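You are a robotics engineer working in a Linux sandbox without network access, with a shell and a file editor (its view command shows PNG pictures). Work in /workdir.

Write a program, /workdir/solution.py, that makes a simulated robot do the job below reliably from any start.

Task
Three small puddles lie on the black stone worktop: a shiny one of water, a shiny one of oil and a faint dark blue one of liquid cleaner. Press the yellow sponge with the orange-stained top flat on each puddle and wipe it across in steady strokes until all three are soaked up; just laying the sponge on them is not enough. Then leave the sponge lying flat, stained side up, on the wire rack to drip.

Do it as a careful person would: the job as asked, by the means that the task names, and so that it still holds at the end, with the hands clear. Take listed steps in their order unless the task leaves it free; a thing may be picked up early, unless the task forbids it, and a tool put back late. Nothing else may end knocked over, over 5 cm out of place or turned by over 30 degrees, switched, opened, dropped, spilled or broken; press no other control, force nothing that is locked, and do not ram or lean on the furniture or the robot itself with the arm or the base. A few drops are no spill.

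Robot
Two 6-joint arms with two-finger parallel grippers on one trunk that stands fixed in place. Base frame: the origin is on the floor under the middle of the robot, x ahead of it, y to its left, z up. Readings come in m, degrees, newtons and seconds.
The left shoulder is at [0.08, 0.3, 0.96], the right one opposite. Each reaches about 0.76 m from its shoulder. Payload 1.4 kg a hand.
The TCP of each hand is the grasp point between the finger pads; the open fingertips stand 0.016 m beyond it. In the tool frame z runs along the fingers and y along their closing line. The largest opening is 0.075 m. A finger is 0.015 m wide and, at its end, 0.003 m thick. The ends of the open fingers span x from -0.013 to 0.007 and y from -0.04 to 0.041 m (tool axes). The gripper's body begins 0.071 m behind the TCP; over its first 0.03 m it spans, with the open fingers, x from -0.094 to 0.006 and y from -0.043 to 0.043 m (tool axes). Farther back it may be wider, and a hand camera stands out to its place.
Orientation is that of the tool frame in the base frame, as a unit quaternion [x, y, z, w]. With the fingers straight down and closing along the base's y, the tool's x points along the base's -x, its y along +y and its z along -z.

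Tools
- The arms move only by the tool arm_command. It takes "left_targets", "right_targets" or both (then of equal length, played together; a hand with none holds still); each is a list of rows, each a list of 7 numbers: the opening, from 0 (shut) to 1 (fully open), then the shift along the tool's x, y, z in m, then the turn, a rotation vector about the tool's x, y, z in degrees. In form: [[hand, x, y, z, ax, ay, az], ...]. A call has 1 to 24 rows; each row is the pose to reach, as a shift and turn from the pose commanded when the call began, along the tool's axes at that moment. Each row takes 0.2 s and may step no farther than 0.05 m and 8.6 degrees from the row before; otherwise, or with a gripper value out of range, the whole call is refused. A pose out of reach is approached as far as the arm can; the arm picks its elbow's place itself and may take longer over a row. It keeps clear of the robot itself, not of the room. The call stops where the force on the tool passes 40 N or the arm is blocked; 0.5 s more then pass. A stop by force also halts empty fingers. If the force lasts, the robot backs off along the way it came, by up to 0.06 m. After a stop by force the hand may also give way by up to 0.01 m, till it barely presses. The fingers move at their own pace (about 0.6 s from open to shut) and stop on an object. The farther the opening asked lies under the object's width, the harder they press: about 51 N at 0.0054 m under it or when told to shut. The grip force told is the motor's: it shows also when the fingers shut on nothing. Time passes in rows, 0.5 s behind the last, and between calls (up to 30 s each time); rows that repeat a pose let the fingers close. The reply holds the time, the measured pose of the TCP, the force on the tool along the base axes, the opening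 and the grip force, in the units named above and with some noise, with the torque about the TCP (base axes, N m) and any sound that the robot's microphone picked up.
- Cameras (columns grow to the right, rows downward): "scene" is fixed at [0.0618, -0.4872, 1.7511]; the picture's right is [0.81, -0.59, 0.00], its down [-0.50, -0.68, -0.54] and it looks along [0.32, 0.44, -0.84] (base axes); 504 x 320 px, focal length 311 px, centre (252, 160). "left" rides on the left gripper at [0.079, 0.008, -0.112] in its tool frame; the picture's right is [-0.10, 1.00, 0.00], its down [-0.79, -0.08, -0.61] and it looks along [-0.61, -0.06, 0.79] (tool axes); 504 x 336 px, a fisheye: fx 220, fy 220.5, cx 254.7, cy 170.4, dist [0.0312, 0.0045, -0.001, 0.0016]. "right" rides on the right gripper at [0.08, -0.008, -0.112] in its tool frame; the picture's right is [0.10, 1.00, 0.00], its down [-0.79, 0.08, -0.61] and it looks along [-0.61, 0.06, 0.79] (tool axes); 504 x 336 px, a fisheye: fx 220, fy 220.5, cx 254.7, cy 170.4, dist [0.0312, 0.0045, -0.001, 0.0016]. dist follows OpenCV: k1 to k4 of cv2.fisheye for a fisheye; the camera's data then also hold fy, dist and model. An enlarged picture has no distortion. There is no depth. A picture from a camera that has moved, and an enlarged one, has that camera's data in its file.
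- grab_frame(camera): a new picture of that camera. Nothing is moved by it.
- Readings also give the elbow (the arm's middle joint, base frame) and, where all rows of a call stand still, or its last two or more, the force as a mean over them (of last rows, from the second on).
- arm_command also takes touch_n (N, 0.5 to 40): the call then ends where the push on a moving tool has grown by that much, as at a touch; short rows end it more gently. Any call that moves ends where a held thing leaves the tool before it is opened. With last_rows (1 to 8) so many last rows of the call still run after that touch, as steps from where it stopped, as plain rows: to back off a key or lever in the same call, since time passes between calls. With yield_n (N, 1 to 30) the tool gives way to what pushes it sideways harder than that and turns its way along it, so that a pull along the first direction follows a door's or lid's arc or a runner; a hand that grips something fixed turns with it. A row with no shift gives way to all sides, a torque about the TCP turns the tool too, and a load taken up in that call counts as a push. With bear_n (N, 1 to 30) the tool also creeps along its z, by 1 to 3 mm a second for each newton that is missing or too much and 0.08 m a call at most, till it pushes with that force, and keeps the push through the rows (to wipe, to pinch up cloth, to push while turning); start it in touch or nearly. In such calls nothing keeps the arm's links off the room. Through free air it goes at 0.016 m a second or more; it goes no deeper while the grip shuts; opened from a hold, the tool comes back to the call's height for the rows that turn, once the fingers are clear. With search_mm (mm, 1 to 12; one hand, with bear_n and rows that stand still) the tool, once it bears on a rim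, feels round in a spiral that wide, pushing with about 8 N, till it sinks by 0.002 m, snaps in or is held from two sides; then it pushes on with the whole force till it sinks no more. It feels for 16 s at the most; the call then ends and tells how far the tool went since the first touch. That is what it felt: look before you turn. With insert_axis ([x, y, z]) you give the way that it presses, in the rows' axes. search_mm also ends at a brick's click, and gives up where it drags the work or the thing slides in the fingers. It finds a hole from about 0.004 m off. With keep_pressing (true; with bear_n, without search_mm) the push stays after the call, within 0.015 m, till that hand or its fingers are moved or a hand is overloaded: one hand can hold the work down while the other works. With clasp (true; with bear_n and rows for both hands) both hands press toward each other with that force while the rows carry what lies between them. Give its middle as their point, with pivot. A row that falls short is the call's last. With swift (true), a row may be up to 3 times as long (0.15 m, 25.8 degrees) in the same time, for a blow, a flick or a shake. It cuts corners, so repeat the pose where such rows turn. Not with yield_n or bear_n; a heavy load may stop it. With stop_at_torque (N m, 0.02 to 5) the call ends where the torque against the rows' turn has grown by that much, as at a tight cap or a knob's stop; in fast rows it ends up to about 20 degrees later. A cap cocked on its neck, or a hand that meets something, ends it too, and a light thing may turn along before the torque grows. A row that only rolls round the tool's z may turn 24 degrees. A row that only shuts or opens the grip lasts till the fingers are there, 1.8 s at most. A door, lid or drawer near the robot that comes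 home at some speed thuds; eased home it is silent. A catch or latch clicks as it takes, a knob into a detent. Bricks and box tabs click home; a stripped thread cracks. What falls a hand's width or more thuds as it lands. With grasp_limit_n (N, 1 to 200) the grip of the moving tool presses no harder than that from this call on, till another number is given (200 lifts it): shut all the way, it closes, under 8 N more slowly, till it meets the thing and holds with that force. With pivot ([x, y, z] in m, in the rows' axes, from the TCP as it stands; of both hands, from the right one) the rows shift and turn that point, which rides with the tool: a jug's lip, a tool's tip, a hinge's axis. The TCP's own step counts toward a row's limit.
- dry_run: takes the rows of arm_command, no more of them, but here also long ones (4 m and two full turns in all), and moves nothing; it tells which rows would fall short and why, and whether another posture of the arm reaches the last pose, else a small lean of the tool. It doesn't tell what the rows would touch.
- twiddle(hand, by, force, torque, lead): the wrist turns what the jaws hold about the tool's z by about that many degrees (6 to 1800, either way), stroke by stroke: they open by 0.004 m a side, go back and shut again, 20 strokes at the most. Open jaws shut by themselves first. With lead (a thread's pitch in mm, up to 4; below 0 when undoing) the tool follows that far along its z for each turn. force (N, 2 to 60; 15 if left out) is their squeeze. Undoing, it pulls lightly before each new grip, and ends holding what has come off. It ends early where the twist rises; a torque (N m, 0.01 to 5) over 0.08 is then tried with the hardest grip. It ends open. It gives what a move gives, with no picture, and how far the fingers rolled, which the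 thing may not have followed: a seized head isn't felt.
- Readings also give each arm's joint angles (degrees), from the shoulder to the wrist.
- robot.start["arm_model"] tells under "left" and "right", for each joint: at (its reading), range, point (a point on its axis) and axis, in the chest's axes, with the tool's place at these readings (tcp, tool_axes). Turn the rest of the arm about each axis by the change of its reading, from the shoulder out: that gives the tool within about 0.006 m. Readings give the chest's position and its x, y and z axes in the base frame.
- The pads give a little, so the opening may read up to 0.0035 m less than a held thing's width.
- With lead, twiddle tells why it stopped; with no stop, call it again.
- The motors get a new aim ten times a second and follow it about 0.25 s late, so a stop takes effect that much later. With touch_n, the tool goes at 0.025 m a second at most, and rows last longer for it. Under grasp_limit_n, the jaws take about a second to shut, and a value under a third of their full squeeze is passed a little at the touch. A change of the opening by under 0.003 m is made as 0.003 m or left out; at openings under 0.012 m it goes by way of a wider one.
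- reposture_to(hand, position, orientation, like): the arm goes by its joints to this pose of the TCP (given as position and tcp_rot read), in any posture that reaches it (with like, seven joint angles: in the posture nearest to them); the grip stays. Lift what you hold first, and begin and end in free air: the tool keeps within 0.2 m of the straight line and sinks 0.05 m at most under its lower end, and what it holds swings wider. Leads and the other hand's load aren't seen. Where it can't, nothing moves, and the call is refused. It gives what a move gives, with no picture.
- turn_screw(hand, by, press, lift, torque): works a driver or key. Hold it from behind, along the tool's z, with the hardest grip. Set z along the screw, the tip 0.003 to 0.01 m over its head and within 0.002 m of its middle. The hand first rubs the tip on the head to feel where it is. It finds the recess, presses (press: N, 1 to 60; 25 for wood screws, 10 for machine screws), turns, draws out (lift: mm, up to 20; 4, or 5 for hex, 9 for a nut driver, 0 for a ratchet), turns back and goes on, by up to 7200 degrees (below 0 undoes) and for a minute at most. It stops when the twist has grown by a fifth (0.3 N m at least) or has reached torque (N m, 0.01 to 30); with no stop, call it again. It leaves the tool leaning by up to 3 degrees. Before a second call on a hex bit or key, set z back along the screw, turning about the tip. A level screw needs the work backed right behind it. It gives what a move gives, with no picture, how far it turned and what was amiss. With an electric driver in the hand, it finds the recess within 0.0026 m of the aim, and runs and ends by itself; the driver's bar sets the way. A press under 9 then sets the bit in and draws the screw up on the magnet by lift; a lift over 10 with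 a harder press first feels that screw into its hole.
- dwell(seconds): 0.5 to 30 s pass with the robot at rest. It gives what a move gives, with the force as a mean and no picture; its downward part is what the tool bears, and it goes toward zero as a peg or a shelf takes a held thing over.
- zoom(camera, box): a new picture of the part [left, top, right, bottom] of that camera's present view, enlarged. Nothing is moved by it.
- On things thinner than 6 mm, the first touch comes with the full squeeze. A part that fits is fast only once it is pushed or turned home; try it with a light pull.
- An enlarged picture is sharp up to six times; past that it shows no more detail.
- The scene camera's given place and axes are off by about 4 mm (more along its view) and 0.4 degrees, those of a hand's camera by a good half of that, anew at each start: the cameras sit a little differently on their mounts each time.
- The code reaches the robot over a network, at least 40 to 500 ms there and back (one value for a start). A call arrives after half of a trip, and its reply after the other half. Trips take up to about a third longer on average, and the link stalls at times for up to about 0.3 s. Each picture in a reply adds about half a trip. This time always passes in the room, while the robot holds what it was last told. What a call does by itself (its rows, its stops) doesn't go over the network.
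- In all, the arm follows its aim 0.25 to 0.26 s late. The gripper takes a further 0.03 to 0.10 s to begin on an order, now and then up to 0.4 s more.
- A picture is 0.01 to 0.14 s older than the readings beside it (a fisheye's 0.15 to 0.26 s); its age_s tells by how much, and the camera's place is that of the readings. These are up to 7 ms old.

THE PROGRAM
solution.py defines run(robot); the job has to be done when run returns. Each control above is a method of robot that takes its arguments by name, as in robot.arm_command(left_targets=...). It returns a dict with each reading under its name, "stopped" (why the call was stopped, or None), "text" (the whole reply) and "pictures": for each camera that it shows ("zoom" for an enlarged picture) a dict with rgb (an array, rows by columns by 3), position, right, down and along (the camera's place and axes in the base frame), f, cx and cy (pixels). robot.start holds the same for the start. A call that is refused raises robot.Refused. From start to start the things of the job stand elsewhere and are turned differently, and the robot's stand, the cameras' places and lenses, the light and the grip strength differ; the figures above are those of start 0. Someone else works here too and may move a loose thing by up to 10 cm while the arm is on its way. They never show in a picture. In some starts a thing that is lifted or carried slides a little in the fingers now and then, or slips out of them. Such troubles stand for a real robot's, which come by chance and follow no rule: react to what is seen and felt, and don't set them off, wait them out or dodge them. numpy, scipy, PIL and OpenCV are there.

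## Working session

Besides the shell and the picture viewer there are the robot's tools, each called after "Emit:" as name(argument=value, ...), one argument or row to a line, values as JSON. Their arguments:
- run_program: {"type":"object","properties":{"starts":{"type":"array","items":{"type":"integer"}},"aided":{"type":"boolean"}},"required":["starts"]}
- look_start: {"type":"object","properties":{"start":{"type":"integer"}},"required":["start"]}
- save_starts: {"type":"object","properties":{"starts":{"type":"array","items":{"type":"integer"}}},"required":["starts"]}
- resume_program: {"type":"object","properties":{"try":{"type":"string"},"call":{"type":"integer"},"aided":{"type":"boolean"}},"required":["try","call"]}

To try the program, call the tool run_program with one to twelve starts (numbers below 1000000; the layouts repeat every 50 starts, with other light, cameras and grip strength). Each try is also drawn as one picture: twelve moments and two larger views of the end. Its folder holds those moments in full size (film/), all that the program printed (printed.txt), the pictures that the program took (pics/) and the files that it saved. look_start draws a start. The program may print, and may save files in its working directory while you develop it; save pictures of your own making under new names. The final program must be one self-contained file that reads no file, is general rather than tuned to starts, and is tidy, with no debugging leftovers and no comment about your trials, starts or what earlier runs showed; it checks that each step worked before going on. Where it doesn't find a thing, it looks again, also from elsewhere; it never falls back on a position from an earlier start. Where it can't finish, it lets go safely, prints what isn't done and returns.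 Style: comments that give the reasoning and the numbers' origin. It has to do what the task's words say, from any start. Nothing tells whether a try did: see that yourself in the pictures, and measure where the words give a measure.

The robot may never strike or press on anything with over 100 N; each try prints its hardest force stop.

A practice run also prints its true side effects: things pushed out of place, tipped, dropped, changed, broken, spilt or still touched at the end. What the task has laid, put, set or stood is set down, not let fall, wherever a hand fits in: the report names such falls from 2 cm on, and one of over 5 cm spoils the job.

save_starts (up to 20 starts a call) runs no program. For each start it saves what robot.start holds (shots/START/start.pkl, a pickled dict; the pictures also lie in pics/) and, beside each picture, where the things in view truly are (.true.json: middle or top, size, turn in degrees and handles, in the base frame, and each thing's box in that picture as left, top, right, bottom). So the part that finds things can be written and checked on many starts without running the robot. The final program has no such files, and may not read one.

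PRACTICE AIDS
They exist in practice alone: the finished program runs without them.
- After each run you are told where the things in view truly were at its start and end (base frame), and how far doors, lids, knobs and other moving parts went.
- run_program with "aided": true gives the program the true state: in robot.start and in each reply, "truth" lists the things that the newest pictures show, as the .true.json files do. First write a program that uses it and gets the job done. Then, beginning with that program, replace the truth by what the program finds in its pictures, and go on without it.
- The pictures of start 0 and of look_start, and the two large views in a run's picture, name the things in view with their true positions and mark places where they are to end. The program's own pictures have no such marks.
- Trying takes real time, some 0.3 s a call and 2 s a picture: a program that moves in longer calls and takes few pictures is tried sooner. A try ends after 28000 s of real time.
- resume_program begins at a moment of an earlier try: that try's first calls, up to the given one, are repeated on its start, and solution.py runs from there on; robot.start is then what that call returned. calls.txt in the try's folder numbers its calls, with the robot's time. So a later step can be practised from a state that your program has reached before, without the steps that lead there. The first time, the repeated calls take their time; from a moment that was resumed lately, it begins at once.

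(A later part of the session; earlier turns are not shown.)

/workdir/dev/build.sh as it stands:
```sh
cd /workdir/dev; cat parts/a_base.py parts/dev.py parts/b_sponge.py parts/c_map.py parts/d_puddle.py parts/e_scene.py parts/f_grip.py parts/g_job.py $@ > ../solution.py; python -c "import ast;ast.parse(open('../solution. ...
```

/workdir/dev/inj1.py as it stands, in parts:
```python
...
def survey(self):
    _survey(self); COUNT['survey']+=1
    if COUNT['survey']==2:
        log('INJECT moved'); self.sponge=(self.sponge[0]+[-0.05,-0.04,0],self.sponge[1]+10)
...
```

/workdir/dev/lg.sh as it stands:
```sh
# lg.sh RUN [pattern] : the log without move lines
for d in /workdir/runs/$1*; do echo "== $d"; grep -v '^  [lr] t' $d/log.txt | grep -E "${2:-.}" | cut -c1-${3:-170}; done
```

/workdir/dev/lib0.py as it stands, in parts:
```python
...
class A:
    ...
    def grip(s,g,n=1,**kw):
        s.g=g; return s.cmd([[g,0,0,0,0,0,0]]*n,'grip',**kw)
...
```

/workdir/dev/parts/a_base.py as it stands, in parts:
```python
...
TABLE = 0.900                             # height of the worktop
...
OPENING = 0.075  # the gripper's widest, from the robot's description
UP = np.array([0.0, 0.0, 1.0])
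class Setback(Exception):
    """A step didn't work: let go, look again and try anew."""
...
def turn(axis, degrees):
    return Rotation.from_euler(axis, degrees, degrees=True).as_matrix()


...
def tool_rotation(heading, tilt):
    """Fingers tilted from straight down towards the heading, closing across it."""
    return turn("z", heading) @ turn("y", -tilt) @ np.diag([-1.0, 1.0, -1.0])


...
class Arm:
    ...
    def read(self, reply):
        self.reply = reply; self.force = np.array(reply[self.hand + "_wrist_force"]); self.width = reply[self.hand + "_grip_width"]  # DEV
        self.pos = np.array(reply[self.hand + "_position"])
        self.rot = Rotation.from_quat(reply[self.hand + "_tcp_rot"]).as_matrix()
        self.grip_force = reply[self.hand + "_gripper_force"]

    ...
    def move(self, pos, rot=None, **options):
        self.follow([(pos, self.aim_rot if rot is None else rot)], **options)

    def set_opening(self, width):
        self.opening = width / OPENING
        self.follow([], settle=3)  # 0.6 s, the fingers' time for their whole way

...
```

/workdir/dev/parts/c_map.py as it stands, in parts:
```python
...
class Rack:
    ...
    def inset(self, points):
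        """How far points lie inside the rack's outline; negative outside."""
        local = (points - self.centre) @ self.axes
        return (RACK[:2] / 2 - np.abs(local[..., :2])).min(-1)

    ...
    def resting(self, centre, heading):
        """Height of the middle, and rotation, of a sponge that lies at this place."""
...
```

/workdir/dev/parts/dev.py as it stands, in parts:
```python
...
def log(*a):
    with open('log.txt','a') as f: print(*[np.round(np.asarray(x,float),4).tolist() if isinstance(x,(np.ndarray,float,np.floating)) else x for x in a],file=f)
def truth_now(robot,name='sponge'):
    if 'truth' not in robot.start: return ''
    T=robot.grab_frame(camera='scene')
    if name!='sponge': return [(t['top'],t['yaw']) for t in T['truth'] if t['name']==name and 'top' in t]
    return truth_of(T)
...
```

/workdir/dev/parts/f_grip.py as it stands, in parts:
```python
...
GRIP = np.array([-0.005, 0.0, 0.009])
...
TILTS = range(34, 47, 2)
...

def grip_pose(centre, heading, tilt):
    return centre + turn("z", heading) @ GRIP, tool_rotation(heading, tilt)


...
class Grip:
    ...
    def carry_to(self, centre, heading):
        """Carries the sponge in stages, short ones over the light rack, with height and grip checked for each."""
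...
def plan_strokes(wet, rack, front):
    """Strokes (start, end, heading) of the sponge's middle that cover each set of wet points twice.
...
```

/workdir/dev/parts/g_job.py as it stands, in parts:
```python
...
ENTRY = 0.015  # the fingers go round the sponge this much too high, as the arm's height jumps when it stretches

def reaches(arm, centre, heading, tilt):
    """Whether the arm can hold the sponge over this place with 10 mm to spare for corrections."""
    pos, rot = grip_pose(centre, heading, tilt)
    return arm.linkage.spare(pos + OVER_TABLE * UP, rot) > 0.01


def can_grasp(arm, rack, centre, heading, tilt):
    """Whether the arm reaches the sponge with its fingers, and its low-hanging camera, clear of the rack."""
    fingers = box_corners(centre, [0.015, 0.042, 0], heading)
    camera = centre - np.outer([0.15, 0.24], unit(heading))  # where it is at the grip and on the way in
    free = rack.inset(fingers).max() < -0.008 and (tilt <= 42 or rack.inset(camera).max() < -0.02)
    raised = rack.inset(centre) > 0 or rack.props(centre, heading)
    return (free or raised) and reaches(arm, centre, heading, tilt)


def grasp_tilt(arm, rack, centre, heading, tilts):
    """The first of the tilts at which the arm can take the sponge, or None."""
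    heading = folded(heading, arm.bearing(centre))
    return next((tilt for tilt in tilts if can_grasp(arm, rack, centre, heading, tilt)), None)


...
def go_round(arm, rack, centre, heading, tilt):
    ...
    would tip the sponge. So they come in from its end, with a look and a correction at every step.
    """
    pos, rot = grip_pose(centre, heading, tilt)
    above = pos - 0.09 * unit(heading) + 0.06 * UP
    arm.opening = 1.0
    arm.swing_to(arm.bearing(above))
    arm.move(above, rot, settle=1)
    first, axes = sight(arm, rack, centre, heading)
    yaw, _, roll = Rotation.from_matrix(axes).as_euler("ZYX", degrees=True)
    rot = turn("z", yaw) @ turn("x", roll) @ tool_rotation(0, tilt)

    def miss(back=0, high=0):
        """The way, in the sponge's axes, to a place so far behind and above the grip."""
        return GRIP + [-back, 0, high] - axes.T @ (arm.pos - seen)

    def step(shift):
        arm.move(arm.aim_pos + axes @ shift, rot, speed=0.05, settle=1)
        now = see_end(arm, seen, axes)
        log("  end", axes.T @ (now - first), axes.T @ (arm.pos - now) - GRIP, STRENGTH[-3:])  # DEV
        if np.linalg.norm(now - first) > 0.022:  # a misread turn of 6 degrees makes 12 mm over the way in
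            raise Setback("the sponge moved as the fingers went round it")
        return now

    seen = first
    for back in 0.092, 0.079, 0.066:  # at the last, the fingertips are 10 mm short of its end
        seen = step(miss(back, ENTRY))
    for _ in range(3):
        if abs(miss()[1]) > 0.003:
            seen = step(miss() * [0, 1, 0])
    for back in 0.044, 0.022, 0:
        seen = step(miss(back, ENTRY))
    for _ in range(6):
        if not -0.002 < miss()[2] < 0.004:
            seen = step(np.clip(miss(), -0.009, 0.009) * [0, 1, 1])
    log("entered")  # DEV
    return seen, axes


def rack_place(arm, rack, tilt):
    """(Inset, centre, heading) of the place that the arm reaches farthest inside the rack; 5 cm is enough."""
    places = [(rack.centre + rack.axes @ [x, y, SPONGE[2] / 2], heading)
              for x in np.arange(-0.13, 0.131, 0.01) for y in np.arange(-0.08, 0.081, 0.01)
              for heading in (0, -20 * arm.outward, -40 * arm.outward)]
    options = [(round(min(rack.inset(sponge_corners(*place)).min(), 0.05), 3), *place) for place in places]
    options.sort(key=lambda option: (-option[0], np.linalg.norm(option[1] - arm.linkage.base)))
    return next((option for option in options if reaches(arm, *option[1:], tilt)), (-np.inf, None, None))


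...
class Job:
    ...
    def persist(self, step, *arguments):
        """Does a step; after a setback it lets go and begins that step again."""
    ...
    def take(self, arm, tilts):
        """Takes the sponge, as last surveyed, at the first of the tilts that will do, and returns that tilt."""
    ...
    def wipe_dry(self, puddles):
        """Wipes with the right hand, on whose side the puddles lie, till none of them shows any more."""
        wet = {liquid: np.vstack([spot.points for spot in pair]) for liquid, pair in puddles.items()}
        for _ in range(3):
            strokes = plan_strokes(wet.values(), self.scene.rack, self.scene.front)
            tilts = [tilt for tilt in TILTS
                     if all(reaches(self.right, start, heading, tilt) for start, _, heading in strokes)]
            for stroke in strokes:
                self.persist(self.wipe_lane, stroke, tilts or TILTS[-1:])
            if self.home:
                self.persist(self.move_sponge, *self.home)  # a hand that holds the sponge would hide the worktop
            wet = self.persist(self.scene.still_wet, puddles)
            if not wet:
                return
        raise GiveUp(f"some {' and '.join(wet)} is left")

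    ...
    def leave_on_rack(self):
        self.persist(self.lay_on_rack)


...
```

```bash
cd /workdir/dev; cat ../runs/026*/printed.txt; sh lg.sh 026 'INJ|after|take|drag|relay|SETB|flick|remains|inset|set down|True|puddle' 150 | cut -c1-130
```

```text
== /workdir/runs/026_start10
puddle water [(0, 0.343, [0.452, -0.151], [0.078, 0.087]), (1, 0.349, [0.453, -0.153], [0.076, 0.089])]
puddle oil [(1, 0.047, [0.455, -0.028], [0.069, 0.076]), (2, 0.08, [0.457, -0.027], [0.066, 0.083])]
puddle cleaner [(0, 0.359, [0.592, -0.149], [0.075, 0.089]), (1, 0.284, [0.594, -0.148], [0.077, 0.093])]
INJECT moved
take right [36, 38, 40, 42, 44, 46] 36
SETBACK the sponge isn't where it was seen 
take right [36, 38, 40, 42, 44, 46] 40
INJECT slip 0 [0.4287, -0.1826, 0.917]
  after 3.0 0.0324
SETBACK the sponge isn't in front of the hand's camera 
take right [36, 38, 40, 42, 44, 46] 36
INJECT slip 0.035 [0.4345, -0.0563, 0.917]
  after 0.1 0.0346
SETBACK the sponge slipped out 
take right [36, 38, 40, 42, 44, 46] 36
INJECT slip 0.035 [0.4029, -0.1401, 0.917]
  after 0.0 0.0343
SETBACK the sponge slipped out 
take right [36, 38, 40, 42, 44, 46] 36
set down [0.5837, -0.0442, 0.917] -6.8031
remains {'water': 0, 'oil': 0, 'cleaner': 0}
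inset -0.1053
take right [44, 46] 44
set down [0.5108, 0.1291, 0.935] 40
inset 0.0484
== /workdir/runs/026_start27
puddle water [(1, 0.329, [0.446, -0.153], [0.086, 0.088]), (3, 0.367, [0.448, -0.154], [0.075, 0.087])]
puddle oil [(0, 0.087, [0.45, -0.021], [0.071, 0.074]), (2, 0.081, [0.45, -0.024], [0.063, 0.082])]
puddle cleaner [(0, 0.34, [0.588, -0.146], [0.072, 0.095]), (1, 0.307, [0.587, -0.147], [0.077, 0.093])]
INJECT moved
take right [36, 38, 40, 42, 44, 46] 36
SETBACK the sponge isn't where it was seen 
take right [36, 38, 40, 42, 44, 46] 40
INJECT slip 0 [0.4281, -0.1821, 0.917]
  after 3.9 0.0329
SETBACK the sponge slipped out 
take right [36, 38, 40, 42, 44, 46] 36
INJECT slip 0.035 [0.4291, -0.0531, 0.917]
  after 0.0 0.0347
SETBACK the sponge slipped out 
take right [36, 38, 40, 42, 44, 46] 36
INJECT slip 0.035 [0.403, -0.1406, 0.917]
  after 0.0 0.0347
SETBACK the sponge slipped out 
take right [36, 38, 40, 42, 44, 46] 36
set down [0.5866, -0.0303, 0.917] -1.2917
remains {'water': 0, 'oil': 0, 'cleaner': 0}
inset -0.0869
take right [46] 46
INJECT slip 0.02 [0.5702, 0.0125, 0.9215]
  after 0.1 0.0339
SETBACK the sponge isn't in front of the hand's camera 
scene fit [0.5716, 0.0033, 0.927] 10.707 0.9917 True
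inset -0.0651
take right [46] 46
relay left [0.5716, -0.0367, 0.917] -4.293
SETBACK the sponge isn't in front of the hand's camera 
scene fit [0.5948, 0.0098, 0.927] -2.6234 1.0 True
inset -0.053
take right [46] None
relay left [0.5548, -0.0302, 0.917] -2.6234
SETBACK the fingers shut on nothing 
scene fit [0.6094, 0.0182, 0.9289] -12.3643 0.975 True
inset -0.0519
take right [46] None
relay left [0.5494, -0.0418, 0.917] 2.6357
SETBACK the sponge isn't where it was seen 
scene fit [0.6094, 0.0183, 0.929] -12.2641 1.0 True
inset -0.0517
take right [46] None
relay left [0.5494, -0.0417, 0.917] 2.7359
set down [0.5494, -0.0417, 0.917] 2.7359
take right [46] 46
set down [0.5246, 0.1283, 0.935] 40
inset 0.0515
== /workdir/runs/026_start40
puddle water [(0, 0.194, [0.448, -0.162], [0.075, 0.099]), (1, 0.343, [0.449, -0.163], [0.072, 0.083])]
puddle oil [(0, 0.087, [0.443, -0.043], [0.063, 0.067]), (1, 0.047, [0.448, -0.047], [0.062, 0.073])]
puddle cleaner [(0, 0.348, [0.59, -0.164], [0.075, 0.083]), (1, 0.27, [0.585, -0.158], [0.076, 0.089])]
INJECT moved
take right [42, 44, 46] None
drag right [0.5868, -0.0892, 0.917] 99.7572 [-0.0017, 0.0089, 0.0] -45.0
SETBACK the sponge isn't where it was seen 
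take right [42, 44, 46] None
drag right [0.6369, -0.0492, 0.917] 89.7372 [-0.0222, -0.0101, 0.0] -45.0
SETBACK the sponge isn't where it was seen 
take right [42, 44, 46] None
drag right [0.6368, -0.0493, 0.917] 89.7781 [-0.0222, -0.0101, 0.0] -45.0
take right [42, 44, 46] 42
INJECT slip 0 [0.4729, -0.2049, 0.917]
  after 3.4 0.0332
SETBACK the sponge slipped out 
take right [42, 44, 46] 42
SETBACK the sponge isn't where it was seen 
take right [42, 44, 46] 42
INJECT slip 0.035 [0.4749, -0.082, 0.917]
  after 0.0 0.0341
SETBACK the sponge slipped out 
take right [42, 44, 46] 42
INJECT slip 0.035 [0.448, -0.1565, 0.917]
  after 0.1 0.0348
SETBACK the sponge slipped out 
take right [42, 44, 46] 42
set down [0.6212, -0.0742, 0.917] 41.37
remains {'water': 0, 'oil': 0, 'cleaner': 0}
inset -0.143
take left [34, 36, 38, 40, 42, 44, 46] None
relay right [0.5445, -0.0675, 0.917] -18.8006
set down [0.5445, -0.0675, 0.917] -18.8006
take left [34, 36, 38, 40, 42, 44, 46] 42
SETBACK the sponge isn't where it was seen 
inset -0.1354
take left [34, 36, 38, 40, 42, 44, 46] 42
set down [0.5573, 0.1906, 0.935] 0
inset 0.0537
```

```bash
cd /workdir/dev; awk '/INJECT slip 0.02/{f=1} f' ../runs/026_start27/log.txt | grep -v '^  r t\|hue\|^rack\|^survey' | cut -c1-175 | head -90
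```

```text
INJECT slip 0.02 [0.5702, 0.0125, 0.9215]
  after 0.1 0.0339
SETBACK the sponge isn't in front of the hand's camera 
scene fit [0.5716, 0.0033, 0.927] 10.707 0.9917 True
inset -0.0651
take right [46] 46
relay left [0.5716, -0.0367, 0.917] -4.293
  l t=552.6 p=[0.283, 0.134, 1.04] off=[-1, 3, 0] rot=[0, 0, 0] tilt=12 hd=-37 F=[-4.0, 3.4, -4.5] w=0.0749 gf=0.0
  l t=555.2 p=[0.478, -0.013, 1.0] off=[0, 1, 4] rot=[0, 0, 0] tilt=46 hd=11 F=[-4.0, 5.7, -2.7] w=0.0749 gf=0.1
hand fit [-0.0006, 0.0023, -0.001] [5.539, 1.4613, -0.9925] 0.9833 -0.0015 [0.0026, -0.0038, 0.0019]
  l t=557.8 p=[0.48, -0.019, 0.95] off=[4, 2, 8] rot=[-1, 0, 0] tilt=49 hd=10 F=[3.4, -2.6, 1.5] w=0.0749 gf=0.1
  end [-0.0007, -0.0016, 0.0019] [-0.0879, 0.0025, 0.0162] [0.066, 0.027, 0.043]
  l t=559.3 p=[0.484, -0.019, 0.947] off=[0, 1, 7] rot=[-1, 0, 0] tilt=49 hd=10 F=[-4.7, 5.8, -0.3] w=0.0749 gf=0.1
  end [0.0014, -0.0011, 0.003] [-0.0863, 0.0006, 0.0124] [0.068, 0.027, 0.046]
  l t=560.9 p=[0.495, -0.011, 0.949] off=[0, 0, 6] rot=[-1, 0, 0] tilt=49 hd=10 F=[-3.5, 2.0, -0.8] w=0.0749 gf=0.1
  end [0.0027, 0.0003, 0.0022] [-0.0748, 0.0051, 0.0133] [0.068, 0.029, 0.046]
  l t=562.2 p=[0.495, -0.013, 0.947] off=[3, 0, 6] rot=[-1, 0, 0] tilt=49 hd=10 F=[-2.4, 2.7, -0.4] w=0.0749 gf=0.0
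  end [0.0008, 0.0003, 0.0016] [-0.0731, 0.0025, 0.0122] [0.072, 0.027, 0.046]
  l t=563.7 p=[0.509, -0.002, 0.947] off=[0, 1, 3] rot=[0, 0, 0] tilt=50 hd=10 F=[1.1, -0.8, 0.9] w=0.0749 gf=0.0
  end [-0.0004, 0.0012, 0.0024] [-0.0568, 0.0098, 0.0082] [0.081, 0.029, 0.049]
  l t=565.0 p=[0.509, -0.0, 0.935] off=[-12, -7, -12] rot=[1, 1, 0] tilt=49 hd=10 F=[-2.5, 1.8, -0.8] w=0.0749 gf=0.0
  end [0.0044, -0.0006, 0.0021] [-0.0616, 0.009, -0.0032] [0.089, 0.028, 0.05]
  l t=566.9 p=[0.528, 0.021, 0.953] off=[-13, -6, -9] rot=[0, 1, 0] tilt=49 hd=10 F=[-1.1, 1.1, -1.0] w=0.0749 gf=0.0
SETBACK the sponge isn't in front of the hand's camera 
  l t=568.4 p=[0.509, 0.036, 1.003] off=[-8, -5, -6] rot=[0, 0, 0] tilt=49 hd=10 F=[3.2, -1.8, -0.4] w=0.0749 gf=0.1
  l t=573.8 p=[0.144, 0.558, 1.037] off=[-12, -5, -3] rot=[0, 0, 0] tilt=12 hd=70 F=[0.2, -1.7, -0.6] w=0.0749 gf=0.2
scene fit [0.5948, 0.0098, 0.927] -2.6234 1.0 True
inset -0.053
take right [46] None
relay left [0.5548, -0.0302, 0.917] -2.6234
  l t=581.0 p=[0.283, 0.143, 1.038] off=[-12, -4, -2] rot=[0, 0, 0] tilt=12 hd=-33 F=[0.0, 0.9, -0.7] w=0.0749 gf=0.0
  l t=583.3 p=[0.486, 0.012, 0.994] off=[-14, -2, -2] rot=[0, 1, 0] tilt=43 hd=-3 F=[-7.7, 7.4, -3.9] w=0.0749 gf=0.0
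hand fit [-0.0008, 0.0013, -0.0018] [6.0055, 1.8959, -0.9963] 0.9833 -0.0015 [0.0014, -0.0049, 0.0022]
  l t=585.8 p=[0.501, 0.002, 0.955] off=[-11, -5, 1] rot=[-1, 0, 0] tilt=49 hd=-3 F=[0.7, 0.8, 0.6] w=0.0749 gf=0.2
  end [-0.0014, -0.0012, 0.0035] [-0.087, -0.0001, 0.0159] [0.069, 0.026, 0.042]
  l t=587.1 p=[0.507, 0.001, 0.953] off=[-13, -7, 0] rot=[-1, 0, 0] tilt=49 hd=-3 F=[-4.8, 6.5, -1.2] w=0.0749 gf=0.0
  end [0.0028, 0.0007, 0.0017] [-0.0857, -0.004, 0.0167] [0.066, 0.027, 0.044]
  l t=588.8 p=[0.527, 0.004, 0.956] off=[-13, -6, 4] rot=[-1, -1, 0] tilt=50 hd=-2 F=[-6.0, 5.0, -2.4] w=0.0749 gf=0.1
  end [0.0022, 0.0016, 0.0023] [-0.0649, 0.001, 0.0178] [0.078, 0.031, 0.049]
  l t=590.3 p=[0.546, 0.006, 0.955] off=[-10, -7, 7] rot=[-1, -1, 0] tilt=50 hd=-2 F=[0.5, 0.7, 0.7] w=0.0749 gf=0.0
  end [0.0027, 0.0015, 0.0024] [-0.0474, 0.003, 0.0166] [0.085, 0.032, 0.051]
  l t=591.8 p=[0.552, 0.011, 0.949] off=[-13, -7, 5] rot=[-1, 0, 0] tilt=49 hd=-2 F=[-3.1, 1.1, 0.6] w=0.0749 gf=0.1
  end [0.0043, 0.002, 0.0026] [-0.042, 0.0055, 0.0088] [0.086, 0.035, 0.06]
  l t=593.3 p=[0.561, 0.018, 0.948] off=[-14, -8, 3] rot=[0, 0, 0] tilt=49 hd=-3 F=[-1.7, 1.3, 0.6] w=0.0749 gf=0.0
  end [0.0128, 0.0088, 0.0004] [-0.0422, 0.0047, 0.0071] [0.087, 0.036, 0.055]
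  l t=594.6 p=[0.561, 0.018, 0.933] off=[-13, -7, -4] rot=[0, 0, 0] tilt=49 hd=-3 F=[-6.2, 4.6, -2.0] w=0.0749 gf=0.1
  end [0.0166, 0.0078, 0.0016] [-0.0454, -0.0007, -0.0075] [0.091, 0.037, 0.062]
  l t=596.0 p=[0.559, 0.019, 0.935] off=[-11, -6, -8] rot=[0, 0, 0] tilt=49 hd=-3 F=[-1.5, 0.7, -1.4] w=0.0749 gf=0.0
  end [0.0177, 0.008, 0.0019] [-0.0487, 0.0013, -0.0063] [0.09, 0.031, 0.06]
  l t=597.3 p=[0.556, 0.019, 0.936] off=[-10, -4, -13] rot=[0, 1, 0] tilt=49 hd=-3 F=[1.2, -0.3, -0.9] w=0.0749 gf=0.1
  end [0.0154, 0.0069, 0.0032] [-0.0494, 0.0025, -0.007] [0.088, 0.028, 0.058]
  l t=598.7 p=[0.551, 0.018, 0.944] off=[-9, -3, -10] rot=[0, 1, 0] tilt=48 hd=-3 F=[-4.9, 5.6, -2.0] w=0.0749 gf=0.1
  end [0.0143, 0.006, 0.0031] [-0.0534, 0.0049, 0.0006] [0.086, 0.029, 0.055]
entered
  l t=601.1 p=[0.551, 0.016, 0.945] off=[-10, -5, -9] rot=[0, 1, 0] tilt=49 hd=-3 F=[3.4, -1.7, 0.6] w=0.0329 gf=2.6
gripped 0.0329 2.6 [-0.0387, 0.0076, 0.0076]
SETBACK the fingers shut on nothing 
  l t=602.6 p=[0.551, 0.016, 0.945] off=[-10, -5, -9] rot=[0, 1, 0] tilt=49 hd=-3 F=[1.9, -0.9, -0.5] w=0.0749 gf=0.1
  l t=604.4 p=[0.523, 0.025, 0.999] off=[-8, -5, -15] rot=[1, 1, 0] tilt=48 hd=-4 F=[-3.0, 5.7, -2.8] w=0.0749 gf=0.0
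  l t=609.6 p=[0.145, 0.554, 1.037] off=[-11, -9, -3] rot=[0, 0, 0] tilt=12 hd=70 F=[0.1, -3.0, -1.7] w=0.0749 gf=0.2
scene fit [0.6094, 0.0182, 0.9289] -12.3643 0.975 True
inset -0.0519
take right [46] None
relay left [0.5494, -0.0418, 0.917] 2.6357
  l t=617.0 p=[0.291, 0.154, 1.039] off=[-12, -6, -1] rot=[0, 0, 0] tilt=12 hd=-30 F=[-3.9, 3.3, -5.0] w=0.0749 gf=0.0
  l t=619.2 p=[0.504, 0.036, 0.998] off=[-13, -2, 0] rot=[0, 1, 0] tilt=43 hd=-13 F=[-4.6, 2.9, -1.5] w=0.0749 gf=0.0
hand fit [0.001, 0.0026, -0.0101] [7.7828, 13.3181, 0.724] 0.8833 -0.001 [0.0113, -0.0183, 0.0152]
SETBACK the sponge isn't where it was seen 
  l t=624.9 p=[0.143, 0.554, 1.035] off=[-13, -9, -5] rot=[0, 0, 0] tilt=12 hd=70 F=[0.9, -2.0, -1.5] w=0.0749 gf=0.2
scene fit [0.6094, 0.0183, 0.929] -12.2641 1.0 True
inset -0.0517
take right [46] None
relay left [0.5494, -0.0417, 0.917] 2.7359
  l t=632.2 p=[0.291, 0.158, 1.038] off=[-12, -2, -2] rot=[0, 0, 0] tilt=12 hd=-30 F=[-4.9, 2.6, -4.9] w=0.0749 gf=0.1
  l t=634.5 p=[0.499, 0.036, 0.995] off=[-17, -3, -3] rot=[0, 1, 0] tilt=43 hd=-12 F=[-4.2, 4.0, -2.3] w=0.0749 gf=0.1
hand fit [0.0001, 0.0022, -0.0091] [7.4898, 12.8108, 0.4943] 0.9167 -0.0012 [0.0096, -0.017, 0.0158]
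  l t=636.7 p=[0.528, 0.017, 0.969] off=[-11, -5, 0] rot=[-1, 0, 0] tilt=50 hd=-6 F=[-9.6, 10.2, -3.7] w=0.0749 gf=0.1
  end [-0.0048, 0.0002, 0.0023] [-0.0814, 0.0006, 0.0168] [0.061, 0.033, 0.044]
  l t=638.0 p=[0.528, 0.017, 0.969] off=[-13, -5, 2] rot=[-1, 0, 0] tilt=50 hd=-6 F=[-3.4, 3.2, -0.9] w=0.0749 gf=0.2
  end [-0.0048, 0.0004, 0.002] [-0.0814, 0.0005, 0.0172] [0.074, 0.035, 0.047]
  l t=639.5 p=[0.541, 0.014, 0.961] off=[-13, -7, 1] rot=[0, 0, 0] tilt=50 hd=-6 F=[-3.9, 4.0, -1.7] w=0.0749 gf=0.1
  end [-0.0035, 0.0028, 0.0022] [-0.0671, -0.0052, 0.0143] [0.08, 0.044, 0.049]
  l t=640.8 p=[0.544, 0.018, 0.959] off=[-12, -7, -3] rot=[0, 0, 0] tilt=50 hd=-6 F=[2.9, -3.3, 1.4] w=0.0749 gf=0.1
  end [-0.0004, 0.0034, 0.0019] [-0.068, -0.0023, 0.0116] [0.088, 0.032, 0.048]
  l t=642.3 p=[0.563, 0.019, 0.968] off=[-10, -9, 8] rot=[-1, -1, 0] tilt=51 hd=-5 F=[0.1, -1.2, 2.3] w=0.0749 gf=0.0
  end [-0.0021, 0.0034, 0.0023] [-0.0507, 0.0062, 0.022] [0.084, 0.054, 0.053]
  l t=644.0 p=[0.57, 0.022, 0.948] off=[-14, -8, 5] rot=[-1, 0, 0] tilt=50 hd=-6 F=[-3.1, 1.6, 0.3] w=0.0749 gf=0.1
  end [0.0017, 0.0012, 0.0026] [-0.0423, 0.0037, 0.0048] [0.089, 0.039, 0.058]
  l t=645.5 p=[0.579, 0.024, 0.943] off=[-13, -9, 3] rot=[0, 0, 0] tilt=50 hd=-6 F=[-1.8, 1.3, 0.1] w=0.0749 gf=0.1
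  end [0.0068, 0.002, 0.0036] [-0.0379, 0.0047, -0.0007] [0.073, 0.036, 0.063]
```

```bash
cd /workdir/dev; sh lg.sh 026_start40 'hand fit|SETB' 150; cat ../runs/02[56]*/log.txt | grep -oE '\[[0-9.]+, [0-9.]+, [0-9.]+\]$' | tr -d '[],' | awk '$1<0.2&&$2<0.2&&$3<0.2{m=$1; if($2<m)m=$2; if($3<m)m=$3; print m}' | sort -n | head -20 | tr '\n' ' '
```

```text
== /workdir/runs/026_start40
hand fit [0.0246, 0.0316, 0.0083] [-9.1615, -4.1887, 11.5173] 0.5 0.0 [0.022, 0.0025, -0.0115]
SETBACK the sponge isn't where it was seen 
hand fit [0.0064, 0.0206, 0.0014] [-0.7429, 1.0415, 1.9868] 0.9583 0.0 [0.0072, 0.0191, 0.0013]
SETBACK the sponge isn't where it was seen 
hand fit [0.0063, 0.0204, 0.0016] [-0.6796, 1.1154, 1.8794] 0.9583 0.0 [0.0071, 0.0193, 0.0017]
hand fit [0.0012, 0.0162, -0.0033] [-0.4454, -8.8539, 2.3495] 0.8 0.0009 [-0.0058, 0.0052, -0.0192]
SETBACK the sponge slipped out 
hand fit [0.0029, 0.0241, -0.0009] [-1.1483, 1.1173, 2.3323] 0.975 0.0009 [0.0054, 0.0217, 0.0015]
SETBACK the sponge isn't where it was seen 
hand fit [0.0023, 0.024, -0.0009] [-1.3472, 1.3366, 2.0282] 0.9833 0.001 [0.0048, 0.0224, 0.0018]
SETBACK the sponge slipped out 
hand fit [0.0034, 0.0245, -0.0017] [-0.4666, 1.8125, 2.2947] 0.9917 0.001 [0.0066, 0.0211, 0.0015]
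SETBACK the sponge slipped out 
hand fit [0.0041, 0.0262, -0.0022] [-0.8538, 1.6971, 2.4672] 1.0 0.0015 [0.0072, 0.023, 0.0011]
hand fit [0.0033, 0.0191, 0.002] [-1.6265, 0.4019, 2.1547] 0.9917 0.0005 [0.0054, 0.0178, 0.003]
hand fit [0.0002, 0.0149, 0.002] [-3.5384, 1.8561, 0.4653] 0.975 -0.0001 [0.0032, 0.0172, 0.0061]
SETBACK the sponge isn't where it was seen 
hand fit [-0.0, 0.0145, 0.002] [-3.5381, 1.8271, 0.4622] 0.975 0.0004 [0.0031, 0.017, 0.0061]
0.0008 0.001 0.0011 0.0013 0.0015 0.0015 0.0017 0.0017 0.0018 0.003 0.0031 0.0032 0.0033 0.0041 0.0051 0.026 0.027 0.027 0.027 0.027 
```

```bash
cd /workdir/dev; python - <<'EOF'
s=open('parts/f_grip.py').read()
s=s.replace('''def grip_pose(centre, heading, tilt):
    return centre + turn("z", heading) @ GRIP, tool_rotation(heading, tilt)
''','''def grip_pose(centre, axes, tilt):
    """The tool's pose on a sponge with these axes; if the sponge leans sideways, the tool leans with it."""
    heading, _, roll = Rotation.from_matrix(axes).as_euler("ZYX", degrees=True)
    return centre + axes @ GRIP, turn("z", heading) @ turn("x", roll) @ tool_rotation(0, tilt)
''')
open('parts/f_grip.py','w').write(s)
s=open('parts/g_job.py').read()
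s=s.replace('''def reaches(arm, centre, heading, tilt):
    """Whether the arm can hold the sponge over this place with 10 mm to spare for corrections."""
    pos, rot = grip_pose(centre, heading, tilt)
''','''def reaches(arm, rack, centre, heading, tilt):
    """Whether the arm can hold the sponge over this place with 10 mm to spare for corrections."""
    pos, rot = grip_pose(centre, rack.resting(centre, heading)[1], tilt)
''')
s=s.replace("return (free or raised) and reaches(arm, centre, heading, tilt)","return (free or raised) and reaches(arm, rack, centre, heading, tilt)")
s=s.replace("if reaches(arm, *option[1:], tilt))","if reaches(arm, rack, *option[1:], tilt))")
s=s.replace('''            strokes = plan_strokes(wet.values(), self.scene.rack, self.scene.front)
            tilts = [tilt for tilt in TILTS
                     if all(reaches(self.right, start, heading, tilt) for start, _, heading in strokes)]
''','''            rack = self.scene.rack
            strokes = plan_strokes(wet.values(), rack, self.scene.front)
            tilts = [tilt for tilt in TILTS
                     if all(reaches(self.right, rack, start, heading, tilt) for start, _, heading in strokes)]
''')
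s=s.replace('''    pos, rot = grip_pose(centre, heading, tilt)
    above = pos''','''    pos, rot = grip_pose(centre, rack.resting(centre, heading)[1], tilt)
    above = pos''')
s=s.replace('''    yaw, _, roll = Rotation.from_matrix(axes).as_euler("ZYX", degrees=True)
    rot = turn("z", yaw) @ turn("x", roll) @ tool_rotation(0, tilt)
''','''    _, rot = grip_pose(first, axes, tilt)
''')
s=s.replace('''    for back in 0.044, 0.022, 0:
        seen = step(miss(back, ENTRY))
''','''    for back in 0.044, 0.022, 0:
        seen = step(miss(back, ENTRY))
        if miss(back)[0] > 0.018:  # friction holds the arm back by half of that at most
            raise Setback("the fingers don't get round the sponge")
''')
open('parts/g_job.py','w').write(s)
EOF
sh build.sh; python - <<'EOF'
# how far behind the fingers were after the three entry steps
import glob,re,numpy as np
w=[]
for f in glob.glob('/workdir/runs/02[56]*/log.txt'):
    blk=[]
    for l in open(f):
        if l.startswith('  end'): blk.append(eval('['+l[6:].replace('] [','],[')+']')[1])
        elif l.startswith('hand fit'): blk=[]
        elif l.startswith('entered'):
            b=np.array(blk); i=np.argmax(b[:,0]>-0.058)
            w.append(np.round(1000*(-b[i:i+3,0]-[0.044,0.022,0][:len(b[i:i+3])])).tolist())
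print(w)
EOF
```

```text
[[0.0, -0.0, 0.0], [0.0, 1.0, -0.0], [4.0, 0.0, 0.0], [3.0, 1.0, 2.0], [3.0, 0.0, 2.0], [3.0, 0.0, -0.0], [0.0, 2.0, -5.0], [-2.0, -1.0, -1.0], [1.0, 0.0, 0.0], [1.0, 0.0, 0.0], [1.0, -1.0, 0.0], [-1.0, -1.0, 1.0], [1.0, 2.0, 0.0], [-1.0, -2.0, 0.0], [2.0, 0.0, -0.0], [1.0, 1.0, -1.0], [3.0, -2.0, 1.0], [2.0, -2.0, 1.0], [-3.0, -0.0, 0.0], [-2.0, -0.0, 1.0], [3.0, -2.0, -0.0], [0.0, 0.0, 1.0], [3.0, -2.0, 2.0], [-4.0, 0.0, 1.0], [3.0, 20.0, 42.0], [7.0, 20.0, 38.0], [1.0, -1.0, -0.0]]
```

```bash
cd /workdir/dev; sed -i 's/if miss(back)\[0\] > 0.018:  # friction holds the arm back by half of that at most/if miss(back)[0] > 0.015:  # friction holds the arm back by a third of that at most/' parts/g_job.py; cat > inj2.py <<'EOF'


# ---- fault injection (dev): the sponge is dropped on the rim in several ways
def run(robot):
    job=Job(robot); sc=job.scene
    sc.survey(); rack=sc.rack
    edge=rack.centre+rack.axes@[-0.07,-0.13,0]
    for dy,heading in ((-0.015,5),(-0.012,35),(0.008,20)):
        def go():
            sc.survey()
            arm=job.right if not sc.rack.inset(sc.sponge[0])>0 or grasp_tilt(job.right,sc.rack,*sc.sponge,TILTS) else job.left
            job.take(arm,TILTS[4:])
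            place=np.r_[edge[:2]+[0,dy],TABLE+0.017]
            job.grip.carry_to(place,heading if arm is job.right else heading-30)
            a=job.grip.arm; log('INJECT drop',dy,heading); a.set_opening(OPENING); a.move(a.aim_pos+0.06*UP); job.grip=None
        job.persist(go)
        try: job.leave_on_rack(); log('DONE',truth_now(robot))
        except GiveUp as e: log('GAVEUP',str(e))
EOF
sh build.sh inj2.py
```

```text
(no output)
```

Emit:
run_program(
  starts=[27,45],
  aided=true,
)

```text
start 27: the program ran to its end; ended at 426 s after 471 calls; force stops 0; side effects: none; picture: runs/027_start27/film.png
truly, at the start (base frame, m): sponge middle [0.584, -0.033, 0.917]; drying rack top [0.6, 0.16, 0.918], turned 0.0 degrees; drying rack middle [0.6, 0.16, 0.909], turned 0.0 degrees
truly, at the end (base frame, m): sponge middle [0.525, 0.125, 0.935]; drying rack top [0.6, 0.16, 0.918], turned 0.0 degrees
truly, parts that move: top left island unit drawer slides from 0 (shut) to 475 (open) mm: 0 at the start, 0 to 0 on the way, 0 at the end; second left island unit drawer slides from 0 (shut) to 475 (open) mm: 0 at the start, 0 to 0 on the way, 0 at the end; third left island unit drawer slides from 0 (shut) to 475 (open) mm: 0 at the start, 0 to 0 on the way, 0 at the end; middle island unit drawer slides from 0 (shut) to 475 (open) mm: 0 at the start, 0 to 0 on the way, 0 at the end

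start 45: the program crashed; ended at 76 s after 78 calls; force stops 0; side effects: sponge tipped; picture: runs/027_start45/film.png
truly, at the start (base frame, m): sponge middle [0.636, 0.029, 0.917]; drying rack top [0.65, 0.21, 0.918], turned 0.0 degrees; drying rack middle [0.65, 0.21, 0.909], turned 0.0 degrees; top left island unit drawer middle [0.617, 0.01, 0.769], slid to 0.0 (shut 0.0, open 0.475); middle island unit drawer middle [0.617, -0.6, 0.768], slid to 0.0 (shut 0.0, open 0.475)
truly, at the end (base frame, m): sponge middle [0.574, 0.023, 0.948]; drying rack top [0.65, 0.21, 0.918], turned 0.0 degrees; drying rack middle [0.65, 0.21, 0.909], turned 0.0 degrees; top left island unit drawer middle [0.617, 0.01, 0.769], slid to 0.0 (shut 0.0, open 0.475)
truly, parts that move: top left island unit drawer slides from 0 (shut) to 475 (open) mm: 0 at the start, 0 to 0 on the way, 0 at the end; middle island unit drawer slides from 0 (shut) to 475 (open) mm: 0 at the start, 0 to 0 on the way, 0 at the end; second left island unit drawer slides from 0 (shut) to 475 (open) mm: 0 at the start, 0 to 0 on the way, 0 at the end
Traceback (most recent call last):
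  File "solution.py", line 1342, in run
    job.persist(go)
    ~~~~~~~~~~~^^^^
  File "solution.py", line 1179, in persist
    return step(*arguments)
  File "solution.py", line 1338, in go
    job.take(arm,TILTS[4:])
    ~~~~~~~~^^^^^^^^^^^^^^^
  File "solution.py", line 1239, in take
    self.scene.survey()
    ~~~~~~~~~~~~~~~~~^^
  File "solution.py", line 781, in survey
    raise GiveUp("no sponge is to be seen lying stained side up" if self.rack else "no rack is to be seen")
<run_path>.GiveUp: no sponge is to be seen lying stained side up
```

```bash
cd /workdir/dev; cat ../runs/027_start45/log.txt | cut -c1-190 | grep -v hue | head -70
```

```text
  l t=1.6 p=[0.303, 0.302, 0.995] off=[-1, 0, -5] rot=[0, 1, 0] tilt=1 hd=-0 F=[-2.2, 0.6, -3.6] w=0.0749 gf=0.1
  l t=5.1 p=[0.156, 0.562, 1.041] off=[1, -1, 1] rot=[0, 0, 0] tilt=12 hd=70 F=[-1.3, -3.6, -3.6] w=0.0749 gf=0.1
  r t=6.7 p=[0.306, -0.3, 0.995] off=[-2, 0, -5] rot=[0, 1, 0] tilt=0 hd=1 F=[0.2, 0.6, -3.0] w=0.0749 gf=0.0
  r t=10.2 p=[0.157, -0.562, 1.039] off=[1, 1, -1] rot=[0, 0, 0] tilt=12 hd=-70 F=[-1.0, 3.4, -3.0] w=0.0749 gf=0.1
survey ([0.636, 0.029, 0.917], -5.7, 0.932)
rack [0.6561, 0.2085, 0.918] -0.0381 0.3279
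scene fit [0.7766, -0.2483, 0.917] 113.217 0.4417 False
scene fit [0.6423, 0.0235, 0.917] -5.6515 0.875 False
scene fit [0.8989, -0.3716, 0.917] 133.0327 0.4583 False
survey ([0.636, 0.029, 0.917], -5.7, 0.932)
rack [0.6561, 0.2085, 0.918] -0.0389 0.3272
scene fit [0.774, -0.2528, 0.917] 122.0458 0.4833 False
scene fit [0.6423, 0.0235, 0.917] -5.6219 0.8833 False
scene fit [0.8841, -0.3388, 0.917] -54.6497 0.4333 False
take right range(42, 48, 2) None
drag left [0.6423, 0.0235, 0.917] -5.6219 [-0.06, -0.02, 0.0] 0.0
  l t=21.8 p=[0.31, 0.181, 1.039] off=[-3, 1, -1] rot=[0, 0, 0] tilt=12 hd=-26 F=[-1.9, 2.0, -1.4] w=0.0304 gf=0.1
  l t=24.1 p=[0.545, 0.068, 1.002] off=[-4, 0, 2] rot=[0, 0, 0] tilt=42 hd=-25 F=[-6.6, 3.4, -2.6] w=0.0304 gf=0.1
hand fit [-0.0013, 0.0083, -0.002] [1.7116, 1.115, -1.4375] 0.8917 0.0 [0.0011, 0.008, 0.0007]
  l t=25.7 p=[0.61, 0.045, 0.97] off=[-3, -1, 4] rot=[0, 0, 0] tilt=42 hd=-25 F=[-10.7, 4.0, -4.6] w=0.0304 gf=0.0
  l t=27.3 p=[0.616, 0.043, 0.943] off=[2, -3, 12] rot=[-1, -1, 0] tilt=43 hd=-25 F=[5.5, -2.8, 3.7] w=0.0304 gf=0.2
  l t=30.6 p=[0.568, 0.031, 0.943] off=[14, 5, 13] rot=[0, -3, 1] tilt=45 hd=-24 F=[6.3, -2.1, 2.9] w=0.0304 gf=0.5
  l t=31.7 p=[0.546, 0.024, 0.936] off=[7, 4, 5] rot=[0, -1, 0] tilt=43 hd=-25 F=[4.8, -1.8, 1.9] w=0.0304 gf=0.0
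  l t=33.3 p=[0.54, 0.022, 1.01] off=[1, 2, 0] rot=[0, 0, 0] tilt=42 hd=-25 F=[-4.3, 3.3, -3.4] w=0.0304 gf=0.0
  l t=38.4 p=[0.154, 0.56, 1.039] off=[-1, -4, -1] rot=[0, 0, 0] tilt=12 hd=70 F=[0.1, -2.1, -2.9] w=0.0304 gf=0.0
survey ([0.574, 0.023, 0.948], 89.1, 0.995)
rack [0.6561, 0.2085, 0.918] -0.0318 0.3265
scene fit [0.7575, -0.2793, 0.917] 27.8902 0.4917 False
scene fit [0.6104, 0.0031, 0.917] 97.4681 0.55 False
scene fit [0.6117, -0.005, 0.917] 99.1186 0.5167 False
  r t=45.2 p=[0.335, -0.25, 1.039] off=[0, 1, -1] rot=[0, 0, 0] tilt=12 hd=10 F=[-5.0, -1.3, -3.1] w=0.0749 gf=0.1
  r t=46.9 p=[0.419, -0.237, 1.102] off=[-1, 0, 2] rot=[0, 0, 0] tilt=24 hd=15 F=[-5.0, 0.4, -4.2] w=0.0749 gf=0.1
aligned [4.2189, -0.9839, -0.786]
scene fit [0.6029, 0.0429, 0.9276] 53.6866 0.4667 True
  r t=51.0 p=[0.297, -0.156, 1.039] off=[-3, 0, -1] rot=[0, 0, 0] tilt=12 hd=31 F=[-3.0, -2.8, -3.9] w=0.0749 gf=0.0
  r t=52.9 p=[0.406, -0.094, 1.101] off=[-1, -2, 1] rot=[0, 0, 0] tilt=28 hd=15 F=[-5.4, -3.9, -4.8] w=0.0749 gf=0.1
aligned [5.4539, -0.1246, -0.1976]
scene fit [0.5856, 0.0361, 0.9263] 111.5035 0.4917 True
scene fit [0.742, -0.2669, 0.917] -20.4413 0.575 False
scene fit [0.6391, 0.0438, 0.9269] 24.1841 0.6667 True
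  r t=60.6 p=[0.154, -0.561, 1.04] off=[-2, 2, 0] rot=[0, 0, 0] tilt=12 hd=-70 F=[0.8, 1.5, 0.4] w=0.0749 gf=0.0
  l t=64.2 p=[0.333, 0.254, 1.04] off=[-2, 2, 0] rot=[0, 0, 0] tilt=12 hd=-10 F=[-3.7, 1.0, -2.5] w=0.0749 gf=0.1
  l t=65.9 p=[0.417, 0.236, 1.101] off=[-2, -1, 1] rot=[0, 0, 1] tilt=24 hd=-14 F=[-1.6, 0.2, -1.3] w=0.0749 gf=0.2
aligned [2.0157, 0.7479, -1.5632]
scene fit [0.6151, -0.006, 0.917] -39.3973 0.4583 False
scene fit [0.7503, -0.2456, 0.917] 52.8813 0.55 False
scene fit [0.6096, 0.0007, 0.917] 143.1167 0.6 False
  l t=71.1 p=[0.297, 0.158, 1.04] off=[-3, 3, 0] rot=[0, 0, 0] tilt=12 hd=-31 F=[-1.1, 1.8, -0.9] w=0.0749 gf=0.0
  l t=73.0 p=[0.405, 0.094, 1.102] off=[-2, 2, 2] rot=[0, 0, 0] tilt=28 hd=-15 F=[-1.3, 1.9, -1.4] w=0.0749 gf=0.1
aligned [2.4708, 0.106, -1.0342]
scene fit [0.6445, 0.0015, 0.917] -14.4129 0.6583 False
scene fit [0.7161, -0.2627, 0.917] 138.9856 0.4917 False
scene fit [0.6232, 0.012, 0.917] 62.1746 0.55 False
```

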